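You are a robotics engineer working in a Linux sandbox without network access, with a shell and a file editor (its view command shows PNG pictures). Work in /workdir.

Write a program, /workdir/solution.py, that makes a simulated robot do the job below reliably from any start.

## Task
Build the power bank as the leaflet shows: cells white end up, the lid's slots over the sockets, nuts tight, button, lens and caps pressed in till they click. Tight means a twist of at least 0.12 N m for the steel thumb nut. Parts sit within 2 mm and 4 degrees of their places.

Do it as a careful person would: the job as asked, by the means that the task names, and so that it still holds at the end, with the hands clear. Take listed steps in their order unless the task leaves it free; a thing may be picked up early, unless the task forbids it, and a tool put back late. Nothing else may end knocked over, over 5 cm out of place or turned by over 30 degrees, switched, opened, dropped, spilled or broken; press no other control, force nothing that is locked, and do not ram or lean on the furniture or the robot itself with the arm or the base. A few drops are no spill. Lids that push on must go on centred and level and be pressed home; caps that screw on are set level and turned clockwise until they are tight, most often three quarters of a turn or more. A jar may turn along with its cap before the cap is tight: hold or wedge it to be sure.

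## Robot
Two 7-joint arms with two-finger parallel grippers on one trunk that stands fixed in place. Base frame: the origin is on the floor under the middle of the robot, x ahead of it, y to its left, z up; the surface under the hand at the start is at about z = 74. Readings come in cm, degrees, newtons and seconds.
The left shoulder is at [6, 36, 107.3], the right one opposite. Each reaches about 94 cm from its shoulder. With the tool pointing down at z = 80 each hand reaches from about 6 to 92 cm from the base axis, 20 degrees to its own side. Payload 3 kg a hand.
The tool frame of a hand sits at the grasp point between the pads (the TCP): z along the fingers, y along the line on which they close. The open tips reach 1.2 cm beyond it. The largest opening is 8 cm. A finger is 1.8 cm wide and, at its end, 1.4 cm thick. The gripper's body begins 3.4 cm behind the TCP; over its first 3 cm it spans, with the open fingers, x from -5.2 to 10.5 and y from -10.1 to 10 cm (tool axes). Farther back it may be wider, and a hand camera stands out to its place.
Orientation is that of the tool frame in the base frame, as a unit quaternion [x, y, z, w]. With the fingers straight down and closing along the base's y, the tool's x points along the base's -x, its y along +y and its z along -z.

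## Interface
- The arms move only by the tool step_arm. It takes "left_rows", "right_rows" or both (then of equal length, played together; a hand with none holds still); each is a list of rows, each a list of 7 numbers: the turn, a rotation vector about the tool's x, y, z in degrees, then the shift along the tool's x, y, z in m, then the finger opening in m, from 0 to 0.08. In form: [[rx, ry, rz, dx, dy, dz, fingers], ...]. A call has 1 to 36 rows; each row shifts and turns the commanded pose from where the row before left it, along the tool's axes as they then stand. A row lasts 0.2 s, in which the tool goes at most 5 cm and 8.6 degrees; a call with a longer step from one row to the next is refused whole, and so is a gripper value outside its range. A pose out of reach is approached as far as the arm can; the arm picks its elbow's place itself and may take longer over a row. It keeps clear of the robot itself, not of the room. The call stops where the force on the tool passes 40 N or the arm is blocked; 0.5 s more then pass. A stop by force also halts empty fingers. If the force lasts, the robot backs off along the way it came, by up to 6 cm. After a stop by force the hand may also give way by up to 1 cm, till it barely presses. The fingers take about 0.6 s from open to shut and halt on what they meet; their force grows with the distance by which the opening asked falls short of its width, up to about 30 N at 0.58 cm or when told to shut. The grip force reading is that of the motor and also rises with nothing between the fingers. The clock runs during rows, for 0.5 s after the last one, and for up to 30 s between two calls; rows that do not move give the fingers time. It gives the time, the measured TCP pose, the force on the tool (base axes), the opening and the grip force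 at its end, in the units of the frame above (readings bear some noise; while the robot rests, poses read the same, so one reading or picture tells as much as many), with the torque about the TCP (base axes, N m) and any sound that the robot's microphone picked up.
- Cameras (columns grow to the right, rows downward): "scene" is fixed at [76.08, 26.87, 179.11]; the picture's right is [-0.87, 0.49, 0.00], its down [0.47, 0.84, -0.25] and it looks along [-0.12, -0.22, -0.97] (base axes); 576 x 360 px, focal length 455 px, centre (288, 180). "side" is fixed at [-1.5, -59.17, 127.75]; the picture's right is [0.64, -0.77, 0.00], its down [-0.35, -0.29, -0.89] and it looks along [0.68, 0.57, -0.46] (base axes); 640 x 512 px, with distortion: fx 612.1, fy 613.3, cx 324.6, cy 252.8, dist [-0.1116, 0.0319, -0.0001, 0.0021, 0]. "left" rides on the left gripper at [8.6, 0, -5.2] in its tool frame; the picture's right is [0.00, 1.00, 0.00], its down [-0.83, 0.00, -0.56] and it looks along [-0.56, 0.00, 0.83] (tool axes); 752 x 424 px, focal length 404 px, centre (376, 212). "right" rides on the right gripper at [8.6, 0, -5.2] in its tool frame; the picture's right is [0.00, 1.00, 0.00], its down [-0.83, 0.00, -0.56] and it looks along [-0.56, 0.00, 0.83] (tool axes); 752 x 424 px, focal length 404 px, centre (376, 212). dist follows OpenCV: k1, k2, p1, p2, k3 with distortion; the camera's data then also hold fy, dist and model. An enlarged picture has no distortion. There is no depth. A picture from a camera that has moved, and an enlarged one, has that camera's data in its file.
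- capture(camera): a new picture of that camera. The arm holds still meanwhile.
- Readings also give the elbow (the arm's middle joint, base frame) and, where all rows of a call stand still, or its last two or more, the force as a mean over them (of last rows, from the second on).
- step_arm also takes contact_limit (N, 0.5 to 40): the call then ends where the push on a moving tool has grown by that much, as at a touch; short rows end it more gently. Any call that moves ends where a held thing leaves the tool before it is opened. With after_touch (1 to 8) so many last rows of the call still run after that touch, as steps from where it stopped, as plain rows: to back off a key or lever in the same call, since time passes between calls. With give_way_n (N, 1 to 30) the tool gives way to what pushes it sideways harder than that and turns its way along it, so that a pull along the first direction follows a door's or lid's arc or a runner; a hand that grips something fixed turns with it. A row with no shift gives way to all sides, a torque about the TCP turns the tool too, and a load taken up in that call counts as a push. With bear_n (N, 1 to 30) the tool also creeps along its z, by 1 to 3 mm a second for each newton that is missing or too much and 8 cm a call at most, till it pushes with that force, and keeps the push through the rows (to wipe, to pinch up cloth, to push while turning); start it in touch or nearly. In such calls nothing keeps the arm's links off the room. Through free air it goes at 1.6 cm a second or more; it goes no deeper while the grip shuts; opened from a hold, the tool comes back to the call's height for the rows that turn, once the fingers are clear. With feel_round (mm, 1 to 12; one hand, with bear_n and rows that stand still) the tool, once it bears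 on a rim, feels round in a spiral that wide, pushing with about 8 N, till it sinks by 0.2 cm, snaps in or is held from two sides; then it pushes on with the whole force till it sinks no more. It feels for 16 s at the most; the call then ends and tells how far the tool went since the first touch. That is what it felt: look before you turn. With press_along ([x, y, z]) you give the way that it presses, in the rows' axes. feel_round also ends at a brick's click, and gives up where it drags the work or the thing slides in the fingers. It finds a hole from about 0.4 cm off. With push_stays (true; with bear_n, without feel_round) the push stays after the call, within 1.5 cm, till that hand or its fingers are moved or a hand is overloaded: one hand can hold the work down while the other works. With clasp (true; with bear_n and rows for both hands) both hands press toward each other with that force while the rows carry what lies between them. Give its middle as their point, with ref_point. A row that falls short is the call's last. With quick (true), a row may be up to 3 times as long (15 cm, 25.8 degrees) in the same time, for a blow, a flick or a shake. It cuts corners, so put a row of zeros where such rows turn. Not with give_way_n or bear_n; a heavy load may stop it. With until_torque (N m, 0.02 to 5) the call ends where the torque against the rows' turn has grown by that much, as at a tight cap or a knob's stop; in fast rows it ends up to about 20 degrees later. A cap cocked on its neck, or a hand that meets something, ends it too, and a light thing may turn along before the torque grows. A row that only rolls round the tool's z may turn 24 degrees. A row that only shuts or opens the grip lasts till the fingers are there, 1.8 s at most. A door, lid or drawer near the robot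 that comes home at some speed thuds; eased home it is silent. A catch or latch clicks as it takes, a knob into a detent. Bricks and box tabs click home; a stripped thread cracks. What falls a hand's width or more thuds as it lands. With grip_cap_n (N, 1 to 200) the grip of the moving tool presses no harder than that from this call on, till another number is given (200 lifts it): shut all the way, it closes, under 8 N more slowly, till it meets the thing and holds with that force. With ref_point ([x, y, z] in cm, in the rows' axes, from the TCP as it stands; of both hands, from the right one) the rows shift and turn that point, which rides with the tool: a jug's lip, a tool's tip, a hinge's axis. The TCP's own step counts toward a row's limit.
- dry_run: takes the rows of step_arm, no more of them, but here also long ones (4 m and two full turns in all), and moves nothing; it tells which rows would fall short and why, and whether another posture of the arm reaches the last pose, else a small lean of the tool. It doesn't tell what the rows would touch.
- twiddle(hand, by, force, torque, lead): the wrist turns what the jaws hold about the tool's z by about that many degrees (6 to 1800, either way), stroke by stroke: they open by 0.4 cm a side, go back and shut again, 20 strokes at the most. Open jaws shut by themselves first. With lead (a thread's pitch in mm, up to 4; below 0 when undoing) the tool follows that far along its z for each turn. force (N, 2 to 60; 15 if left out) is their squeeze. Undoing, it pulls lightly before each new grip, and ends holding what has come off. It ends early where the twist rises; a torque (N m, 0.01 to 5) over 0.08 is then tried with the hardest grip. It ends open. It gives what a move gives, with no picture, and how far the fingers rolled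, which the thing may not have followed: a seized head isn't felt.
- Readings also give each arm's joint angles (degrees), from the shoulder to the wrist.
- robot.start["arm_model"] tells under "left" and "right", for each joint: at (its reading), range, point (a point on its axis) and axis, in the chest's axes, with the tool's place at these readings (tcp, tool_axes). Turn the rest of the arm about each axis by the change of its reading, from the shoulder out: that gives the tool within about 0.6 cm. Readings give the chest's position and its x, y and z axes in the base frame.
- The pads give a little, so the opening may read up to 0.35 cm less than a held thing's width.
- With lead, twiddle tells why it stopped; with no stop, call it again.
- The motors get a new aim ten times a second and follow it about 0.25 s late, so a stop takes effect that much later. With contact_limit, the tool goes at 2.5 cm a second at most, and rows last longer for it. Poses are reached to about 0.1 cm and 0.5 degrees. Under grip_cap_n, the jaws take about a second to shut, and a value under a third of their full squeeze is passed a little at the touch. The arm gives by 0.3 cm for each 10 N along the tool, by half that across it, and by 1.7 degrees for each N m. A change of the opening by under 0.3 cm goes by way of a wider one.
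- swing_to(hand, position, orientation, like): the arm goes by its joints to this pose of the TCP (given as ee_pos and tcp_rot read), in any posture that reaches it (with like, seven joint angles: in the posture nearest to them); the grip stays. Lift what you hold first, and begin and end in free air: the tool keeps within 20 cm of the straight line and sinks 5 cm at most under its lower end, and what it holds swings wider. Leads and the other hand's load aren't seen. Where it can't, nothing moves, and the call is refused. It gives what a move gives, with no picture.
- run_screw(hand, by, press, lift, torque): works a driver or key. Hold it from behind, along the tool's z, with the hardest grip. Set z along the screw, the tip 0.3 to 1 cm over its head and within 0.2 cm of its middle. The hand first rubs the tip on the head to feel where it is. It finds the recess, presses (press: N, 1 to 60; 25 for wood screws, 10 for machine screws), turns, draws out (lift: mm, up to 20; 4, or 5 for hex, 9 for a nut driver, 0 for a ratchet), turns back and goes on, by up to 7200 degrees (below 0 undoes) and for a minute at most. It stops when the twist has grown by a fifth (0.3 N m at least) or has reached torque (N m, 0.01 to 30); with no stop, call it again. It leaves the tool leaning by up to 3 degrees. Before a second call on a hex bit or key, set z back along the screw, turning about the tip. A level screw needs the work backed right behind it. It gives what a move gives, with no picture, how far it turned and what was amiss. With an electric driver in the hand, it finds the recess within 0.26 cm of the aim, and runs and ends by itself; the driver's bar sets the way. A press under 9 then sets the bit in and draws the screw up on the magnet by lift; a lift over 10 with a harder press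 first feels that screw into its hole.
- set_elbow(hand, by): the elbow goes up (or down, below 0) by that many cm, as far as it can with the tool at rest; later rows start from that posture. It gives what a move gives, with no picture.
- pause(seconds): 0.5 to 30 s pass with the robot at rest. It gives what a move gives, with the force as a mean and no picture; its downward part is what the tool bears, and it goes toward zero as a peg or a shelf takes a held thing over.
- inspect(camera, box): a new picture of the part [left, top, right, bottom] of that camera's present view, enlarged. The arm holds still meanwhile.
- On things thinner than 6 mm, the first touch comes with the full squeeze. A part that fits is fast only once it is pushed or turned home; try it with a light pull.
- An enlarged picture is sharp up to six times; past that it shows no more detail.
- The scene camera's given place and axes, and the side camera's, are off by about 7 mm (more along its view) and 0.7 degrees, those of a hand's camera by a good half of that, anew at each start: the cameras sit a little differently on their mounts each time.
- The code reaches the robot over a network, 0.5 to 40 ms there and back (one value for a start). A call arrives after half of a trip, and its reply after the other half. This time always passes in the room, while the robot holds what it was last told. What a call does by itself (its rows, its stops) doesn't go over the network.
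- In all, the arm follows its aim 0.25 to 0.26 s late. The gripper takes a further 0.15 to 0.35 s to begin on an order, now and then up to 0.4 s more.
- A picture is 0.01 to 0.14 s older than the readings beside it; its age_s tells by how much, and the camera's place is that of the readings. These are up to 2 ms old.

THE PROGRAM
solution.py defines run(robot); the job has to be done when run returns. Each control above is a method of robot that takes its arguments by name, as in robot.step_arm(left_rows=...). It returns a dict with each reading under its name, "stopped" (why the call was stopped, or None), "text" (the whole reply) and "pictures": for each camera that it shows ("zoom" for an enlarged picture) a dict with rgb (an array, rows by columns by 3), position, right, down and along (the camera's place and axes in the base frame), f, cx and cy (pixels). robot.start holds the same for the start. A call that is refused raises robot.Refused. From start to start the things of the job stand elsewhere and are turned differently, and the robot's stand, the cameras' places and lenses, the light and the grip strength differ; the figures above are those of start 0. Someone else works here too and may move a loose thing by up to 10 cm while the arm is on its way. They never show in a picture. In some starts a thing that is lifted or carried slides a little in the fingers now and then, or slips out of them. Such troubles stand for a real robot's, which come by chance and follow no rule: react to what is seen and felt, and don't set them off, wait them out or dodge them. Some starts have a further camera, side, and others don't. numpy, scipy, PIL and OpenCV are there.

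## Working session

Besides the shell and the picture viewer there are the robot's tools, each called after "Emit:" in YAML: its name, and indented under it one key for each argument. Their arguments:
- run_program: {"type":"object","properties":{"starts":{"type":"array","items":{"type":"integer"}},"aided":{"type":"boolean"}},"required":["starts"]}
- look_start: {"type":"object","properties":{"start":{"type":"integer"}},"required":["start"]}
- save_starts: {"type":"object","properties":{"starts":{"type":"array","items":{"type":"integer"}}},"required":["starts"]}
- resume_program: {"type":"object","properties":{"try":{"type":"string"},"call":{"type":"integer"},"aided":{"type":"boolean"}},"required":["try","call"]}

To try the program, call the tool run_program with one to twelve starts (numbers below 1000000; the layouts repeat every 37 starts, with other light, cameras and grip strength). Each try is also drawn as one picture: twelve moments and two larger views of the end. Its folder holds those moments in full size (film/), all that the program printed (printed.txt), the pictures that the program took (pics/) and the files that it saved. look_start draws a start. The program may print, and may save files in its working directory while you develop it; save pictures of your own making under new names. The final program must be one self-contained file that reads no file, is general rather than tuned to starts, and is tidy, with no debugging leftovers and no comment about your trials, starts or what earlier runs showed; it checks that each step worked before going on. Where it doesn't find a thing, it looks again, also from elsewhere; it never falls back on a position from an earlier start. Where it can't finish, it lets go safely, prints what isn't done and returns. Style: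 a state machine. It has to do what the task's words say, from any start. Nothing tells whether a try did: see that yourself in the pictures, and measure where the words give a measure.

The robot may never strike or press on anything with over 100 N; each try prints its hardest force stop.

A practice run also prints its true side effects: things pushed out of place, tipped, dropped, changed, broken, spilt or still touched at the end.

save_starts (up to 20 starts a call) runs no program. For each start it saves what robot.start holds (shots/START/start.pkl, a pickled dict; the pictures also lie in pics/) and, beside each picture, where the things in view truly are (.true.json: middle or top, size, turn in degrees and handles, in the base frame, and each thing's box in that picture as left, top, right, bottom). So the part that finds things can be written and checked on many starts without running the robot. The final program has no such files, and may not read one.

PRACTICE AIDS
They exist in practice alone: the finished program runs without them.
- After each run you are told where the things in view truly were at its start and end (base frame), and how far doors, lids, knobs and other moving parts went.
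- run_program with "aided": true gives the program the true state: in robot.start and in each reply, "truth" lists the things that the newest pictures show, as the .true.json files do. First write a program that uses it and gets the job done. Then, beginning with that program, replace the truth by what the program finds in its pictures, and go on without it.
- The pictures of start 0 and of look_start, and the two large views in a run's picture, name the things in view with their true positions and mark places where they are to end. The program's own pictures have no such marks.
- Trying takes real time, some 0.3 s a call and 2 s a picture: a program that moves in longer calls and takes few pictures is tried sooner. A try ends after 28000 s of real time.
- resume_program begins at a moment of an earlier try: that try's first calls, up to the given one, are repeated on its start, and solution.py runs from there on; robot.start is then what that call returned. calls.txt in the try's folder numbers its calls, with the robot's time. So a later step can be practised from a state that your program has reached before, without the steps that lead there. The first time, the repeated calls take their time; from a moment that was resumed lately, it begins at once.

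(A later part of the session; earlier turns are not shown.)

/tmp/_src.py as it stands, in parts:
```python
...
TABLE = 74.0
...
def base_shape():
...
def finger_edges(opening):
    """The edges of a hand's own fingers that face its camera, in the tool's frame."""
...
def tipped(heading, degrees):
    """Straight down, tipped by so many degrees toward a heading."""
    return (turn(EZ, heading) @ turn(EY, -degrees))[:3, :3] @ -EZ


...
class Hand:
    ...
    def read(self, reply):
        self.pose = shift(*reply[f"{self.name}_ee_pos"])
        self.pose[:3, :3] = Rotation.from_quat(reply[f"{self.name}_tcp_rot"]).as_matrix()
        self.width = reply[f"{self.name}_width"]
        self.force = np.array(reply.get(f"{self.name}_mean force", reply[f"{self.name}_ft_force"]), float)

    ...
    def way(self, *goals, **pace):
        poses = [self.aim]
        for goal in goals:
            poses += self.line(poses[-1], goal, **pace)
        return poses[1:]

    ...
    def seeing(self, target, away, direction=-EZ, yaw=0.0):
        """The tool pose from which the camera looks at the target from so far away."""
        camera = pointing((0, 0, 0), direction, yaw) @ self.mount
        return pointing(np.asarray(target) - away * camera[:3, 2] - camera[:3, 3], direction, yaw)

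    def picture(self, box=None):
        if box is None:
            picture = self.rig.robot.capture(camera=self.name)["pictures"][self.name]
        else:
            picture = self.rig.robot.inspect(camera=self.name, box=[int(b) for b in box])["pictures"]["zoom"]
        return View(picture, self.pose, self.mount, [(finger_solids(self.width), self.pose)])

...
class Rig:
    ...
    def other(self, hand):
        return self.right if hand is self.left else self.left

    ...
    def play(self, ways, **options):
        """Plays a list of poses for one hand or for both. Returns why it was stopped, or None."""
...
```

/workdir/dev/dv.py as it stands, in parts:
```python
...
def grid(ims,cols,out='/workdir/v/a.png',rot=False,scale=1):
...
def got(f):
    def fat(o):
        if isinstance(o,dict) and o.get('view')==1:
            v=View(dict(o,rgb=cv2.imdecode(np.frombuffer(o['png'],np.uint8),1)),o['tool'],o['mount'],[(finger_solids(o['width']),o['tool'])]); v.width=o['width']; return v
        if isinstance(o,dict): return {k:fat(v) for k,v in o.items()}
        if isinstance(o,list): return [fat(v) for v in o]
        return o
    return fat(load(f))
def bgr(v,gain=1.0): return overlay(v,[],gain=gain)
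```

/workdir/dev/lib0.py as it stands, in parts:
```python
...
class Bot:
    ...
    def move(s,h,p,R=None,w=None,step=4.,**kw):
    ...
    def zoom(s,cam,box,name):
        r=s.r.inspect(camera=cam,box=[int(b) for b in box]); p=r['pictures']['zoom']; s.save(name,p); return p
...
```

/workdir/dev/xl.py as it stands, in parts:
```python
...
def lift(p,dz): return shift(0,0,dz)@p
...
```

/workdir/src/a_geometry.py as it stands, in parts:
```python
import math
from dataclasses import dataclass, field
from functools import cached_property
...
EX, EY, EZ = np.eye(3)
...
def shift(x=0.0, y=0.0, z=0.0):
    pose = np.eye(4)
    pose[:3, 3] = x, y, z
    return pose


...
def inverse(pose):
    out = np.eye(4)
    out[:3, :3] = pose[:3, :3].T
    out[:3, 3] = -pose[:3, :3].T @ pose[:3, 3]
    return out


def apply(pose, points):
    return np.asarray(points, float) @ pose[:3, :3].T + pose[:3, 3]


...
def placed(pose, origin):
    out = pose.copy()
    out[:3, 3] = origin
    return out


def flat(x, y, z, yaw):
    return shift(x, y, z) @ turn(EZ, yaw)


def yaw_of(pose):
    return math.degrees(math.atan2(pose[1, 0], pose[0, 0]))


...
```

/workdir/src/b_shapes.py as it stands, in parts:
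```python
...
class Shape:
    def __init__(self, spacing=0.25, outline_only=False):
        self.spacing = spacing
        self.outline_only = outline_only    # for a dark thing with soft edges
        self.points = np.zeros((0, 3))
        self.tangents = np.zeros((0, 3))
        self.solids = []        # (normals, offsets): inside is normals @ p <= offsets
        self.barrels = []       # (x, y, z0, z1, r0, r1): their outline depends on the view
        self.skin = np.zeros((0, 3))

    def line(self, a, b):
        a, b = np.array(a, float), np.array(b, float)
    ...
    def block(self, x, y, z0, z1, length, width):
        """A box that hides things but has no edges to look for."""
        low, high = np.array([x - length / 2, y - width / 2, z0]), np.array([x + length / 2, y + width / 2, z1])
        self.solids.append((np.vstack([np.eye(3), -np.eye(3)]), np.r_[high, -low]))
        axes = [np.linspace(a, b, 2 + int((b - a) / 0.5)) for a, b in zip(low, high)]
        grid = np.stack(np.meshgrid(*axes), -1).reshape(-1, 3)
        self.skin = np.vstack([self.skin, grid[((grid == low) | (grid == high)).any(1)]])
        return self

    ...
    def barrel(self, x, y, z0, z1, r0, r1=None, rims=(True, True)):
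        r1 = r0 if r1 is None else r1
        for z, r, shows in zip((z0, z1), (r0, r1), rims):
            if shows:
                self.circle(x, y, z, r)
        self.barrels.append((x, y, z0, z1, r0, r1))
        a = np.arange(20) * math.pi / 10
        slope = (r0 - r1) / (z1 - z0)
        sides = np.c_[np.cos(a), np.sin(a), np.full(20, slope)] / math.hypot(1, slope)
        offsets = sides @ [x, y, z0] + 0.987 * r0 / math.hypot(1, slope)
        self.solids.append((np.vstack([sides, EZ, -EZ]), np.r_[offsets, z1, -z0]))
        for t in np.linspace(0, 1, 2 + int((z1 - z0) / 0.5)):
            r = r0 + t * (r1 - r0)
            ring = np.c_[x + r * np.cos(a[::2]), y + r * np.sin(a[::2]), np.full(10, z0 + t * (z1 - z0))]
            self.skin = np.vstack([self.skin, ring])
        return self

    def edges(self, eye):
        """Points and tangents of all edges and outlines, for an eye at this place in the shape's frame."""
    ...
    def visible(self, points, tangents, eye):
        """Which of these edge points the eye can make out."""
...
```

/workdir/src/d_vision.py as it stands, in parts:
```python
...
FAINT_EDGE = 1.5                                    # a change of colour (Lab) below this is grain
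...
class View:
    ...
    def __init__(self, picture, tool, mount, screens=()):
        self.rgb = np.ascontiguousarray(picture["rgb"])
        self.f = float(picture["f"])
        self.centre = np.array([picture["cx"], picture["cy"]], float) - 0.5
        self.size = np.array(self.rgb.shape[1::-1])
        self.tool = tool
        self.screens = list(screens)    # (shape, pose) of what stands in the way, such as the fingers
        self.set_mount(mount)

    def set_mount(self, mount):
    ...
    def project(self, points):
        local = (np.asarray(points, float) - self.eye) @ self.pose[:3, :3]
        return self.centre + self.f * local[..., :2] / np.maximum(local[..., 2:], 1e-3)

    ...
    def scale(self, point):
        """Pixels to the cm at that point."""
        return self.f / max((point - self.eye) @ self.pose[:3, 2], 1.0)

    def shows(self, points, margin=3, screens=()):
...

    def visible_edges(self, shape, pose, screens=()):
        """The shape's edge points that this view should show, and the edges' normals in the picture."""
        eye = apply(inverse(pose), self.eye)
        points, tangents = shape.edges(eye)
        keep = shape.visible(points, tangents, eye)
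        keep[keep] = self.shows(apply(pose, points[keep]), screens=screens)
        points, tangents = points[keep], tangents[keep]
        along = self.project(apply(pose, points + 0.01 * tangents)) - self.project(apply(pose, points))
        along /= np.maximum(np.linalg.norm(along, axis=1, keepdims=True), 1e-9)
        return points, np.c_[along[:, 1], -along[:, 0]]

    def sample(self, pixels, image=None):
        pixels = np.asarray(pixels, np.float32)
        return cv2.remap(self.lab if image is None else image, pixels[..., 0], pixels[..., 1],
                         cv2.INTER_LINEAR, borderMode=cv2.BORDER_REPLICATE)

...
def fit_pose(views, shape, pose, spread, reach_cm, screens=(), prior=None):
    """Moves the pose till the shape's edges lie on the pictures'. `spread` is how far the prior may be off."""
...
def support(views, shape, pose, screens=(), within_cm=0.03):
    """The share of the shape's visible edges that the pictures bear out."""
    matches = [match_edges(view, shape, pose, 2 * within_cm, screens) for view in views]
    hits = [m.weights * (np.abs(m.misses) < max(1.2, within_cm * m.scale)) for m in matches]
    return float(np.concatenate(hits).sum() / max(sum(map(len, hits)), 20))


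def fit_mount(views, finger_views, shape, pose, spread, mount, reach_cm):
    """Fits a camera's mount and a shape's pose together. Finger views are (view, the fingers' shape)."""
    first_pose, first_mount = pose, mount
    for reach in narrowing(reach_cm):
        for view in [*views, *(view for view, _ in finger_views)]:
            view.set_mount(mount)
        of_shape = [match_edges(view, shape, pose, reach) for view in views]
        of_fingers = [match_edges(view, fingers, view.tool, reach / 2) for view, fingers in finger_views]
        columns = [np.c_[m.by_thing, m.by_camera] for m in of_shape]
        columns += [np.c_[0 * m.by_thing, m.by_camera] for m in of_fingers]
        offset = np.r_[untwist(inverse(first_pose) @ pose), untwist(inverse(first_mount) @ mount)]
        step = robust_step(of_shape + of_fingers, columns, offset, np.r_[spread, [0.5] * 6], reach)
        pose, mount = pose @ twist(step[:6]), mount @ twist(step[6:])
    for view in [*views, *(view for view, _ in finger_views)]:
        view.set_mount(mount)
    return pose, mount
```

Emit:
resume_program:
  try: "runs/026_start0"
  call: 276
  aided: true

```text
start 0: the program ran to its end; ended at 711 s after 90 calls; force stops 0; side effects: none; picture: runs/031_start0/film.png
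truly, at the start (base frame, cm): lithium cell middle [56.5, 39.7, 77.2], turned 61.0 degrees; lithium cell middle [51.1, 18.5, 77.6], turned -53.0 degrees; lithium cell middle [50.4, 14.1, 77.6], turned -6.0 degrees; lithium cell middle [49.6, 9.8, 77.6], turned 41.0 degrees; lithium cell middle [69.9, 34.7, 77.2], turned 99.0 degrees; lithium cell middle [69.1, 23.9, 77.2], turned -16.0 degrees; lithium cell middle [55.1, 13.3, 77.6], turned -178.0 degrees; lithium cell middle [58.2, 2.9, 77.2], turned -129.0 degrees; upright charging board middle [76.2, -12.0, 77.4], turned -90.0 degrees; contact bar middle [60.7, -37.9, 74.4], turned 8.0 degrees; contact bar middle [81.7, -18.2, 74.4], turned 103.0 degrees; socket board middle [67.5, -12.0, 76.7], turned -90.0 degrees; aluminium sleeve middle [77.5, 24.6, 77.9], turned -53.0 degrees; power bank lid middle [74.5, -26.0, 76.5], turned -90.0 degrees; steel thumb nut middle [62.9, 18.7, 74.6], turned 131.0 degrees; steel thumb nut middle [39.2, -23.0, 74.6], turned -148.0 degrees
truly, at the end (base frame, cm): contact bar middle [67.4, 5.0, 81.4], turned 90.0 degrees; socket board middle [71.5, -11.4, 75.9], turned -91.0 degrees; aluminium sleeve middle [69.0, 5.0, 79.0], turned -90.0 degrees; power bank lid middle [69.1, 5.0, 83.2], turned -90.0 degrees; steel thumb nut middle [69.0, 8.8, 84.2], turned 115.0 degrees; steel thumb nut middle [39.2, -23.0, 74.6], turned -148.0 degrees; power button middle [70.8, 6.3, 83.8], turned 78.0 degrees; torch lens middle [70.8, 3.7, 83.8], turned -28.0 degrees; dust cap middle [67.4, 6.3, 83.8], turned -90.0 degrees; dust cap middle [45.3, -18.8, 74.7], turned 38.0 degrees; power bank base middle [69.0, 5.0, 79.4], turned -90.0 degrees; cell holder middle [53.1, 15.9, 75.0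], turned -100.0 degrees; power bank leaflet middle [96.1, 1.1, 87.3], turned -89.0 degrees; kit parts holder middle [67.5, -19.5, 75.1], turned -90.0 degrees
-0.3] w 2.8 gf 0.1 t 640.4 
ho [-0.038 -0.002 -0.04  -0.482  0.092  0.   ] 0.8808454482577709
Bat z 25.86 err [ 0.05 -0.07 -0.12 -0.    0.31 -0.2 ] F [ 0.4 -0.3  0.4] w 2.8 gf 0.0 t 643.7 
Bshut z 25.94 err [ 0.08 -0.09 -0.04 -0.17  0.15 -0.2 ] F [-0.1  0.   1.1] w 1.5 gf 13.2 t 645.2 
A z 25.96 err [ 0.18 -0.22 -0.04 -0.16  0.32 -0.16] F [-0.  -0.3 -1.1] w 0.87 gf 20.1 t 645.2 
Bhas z 25.88 err [ 0.07 -0.09 -0.1  -0.17  0.31 -0.2 ] F [ 0.7 -0.1 -1.1] w 1.5 gf 13.2 t 647.8 
le in hand [-0.023  0.021  0.011 -0.067 -0.404  0.   ] 0.8080082807071589
near z 11.73 err [-0.06 -0.05 -0.04  0.17  0.02 -0.  ] F [0.  0.  0.6] w 1.5 gf 12.9 t 656.0 
down z 11.73 err [-0.03 -0.07  0.78  0.17  0.02 -0.  ] F [ 0.4 -0.4  1.5] w 1.5 gf 12.9 t 657.5 stopped in row 5 (left hand): TOUCH
le seated [ 0.1    0.026  0.174 -0.115  0.12  -0.   ] 0.8470770768125236
lepress3 z 11.77 err [0.08 0.06 0.11 0.   0.   0.  ] F [ 0.6 -0.5  0.8] w 0.0 gf 24.0 t 665.5 heard: snap | stopped in row 8 (left hand): TOUCH
lepress10 z 11.77 err [ 0.07  0.07  0.11 -0.11 -0.23  0.11] F [0.2 0.3 0.9] w 0.0 gf 23.1 t 667.7 stopped in row 8 (left hand): TOUCH
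lepress20 z 11.75 err [ 0.04  0.07  0.09 -0.34  0.    0.11] F [-1.1  2.1 12.5] w 0.0 gf 23.1 t 670.0 
le2 seated [0.092 0.009 0.041 0.023 0.018 0.   ] 0.9093001627883531
cap found [-0.055 -0.025  0.019  0.049  0.02   0.134] 0.5419727704843504
at z 1.96 err [-0.11 -0.06  0.02 -0.01  0.2  -0.06] F [-0.2 -0.4  0.5] w 2.19 gf 0.1 t 682.3 
shut z 1.96 err [-0.11 -0.06  0.02 -0.01  0.2  -0.06] F [-0.  -0.1  0. ] w 0.94 gf 15.1 t 684.3 
lifted z 3.88 err [-0.14 -0.07 -0.06 -0.01  0.2  -0.06] F [0.2 0.7 0.4] w 0.94 gf 15.3 t 685.5 
cap in hand [ 0.054 -0.012  0.058  0.11   0.689 -0.039] 0.7804878048780488
near z 11.5 err [ 0.06 -0.12 -0.11  0.23  0.37  0.03] F [ 0.1 -0.2 -0.4] w 0.94 gf 15.4 t 694.4 
down z 11.43 err [ 0.03 -0.16  0.67  0.07  0.21  0.04] F [1.  0.8 0.4] w 0.94 gf 15.3 t 696.1 stopped in row 6 (left hand): TOUCH
cap seated [-0.369  0.03   0.51  -0.922 -0.28  -0.576] 0.7342883494007217
cappress3 z 11.75 err [-0.06  0.04  0.29 -0.16  0.    0.  ] F [0.2 0.8 0.9] w 0.0 gf 20.8 t 704.6 stopped in row 8 (left hand): TOUCH
cappress10 z 11.75 err [-0.01  0.02  0.29 -0.16  0.    0.  ] F [-0.6  1.9  1.3] w 0.0 gf 20.5 t 706.5 heard: snap | stopped in row 7 (left hand): TOUCH
cappress20 z 11.74 err [-0.05  0.04  0.28 -0.08 -0.24  0.  ] F [-3.6  1.2 18.3] w 0.0 gf 20.9 t 709.0 
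cap2 seated [-0.329  0.074  0.544 -0.55  -0.254 -0.415] 0.7497192092775322
```

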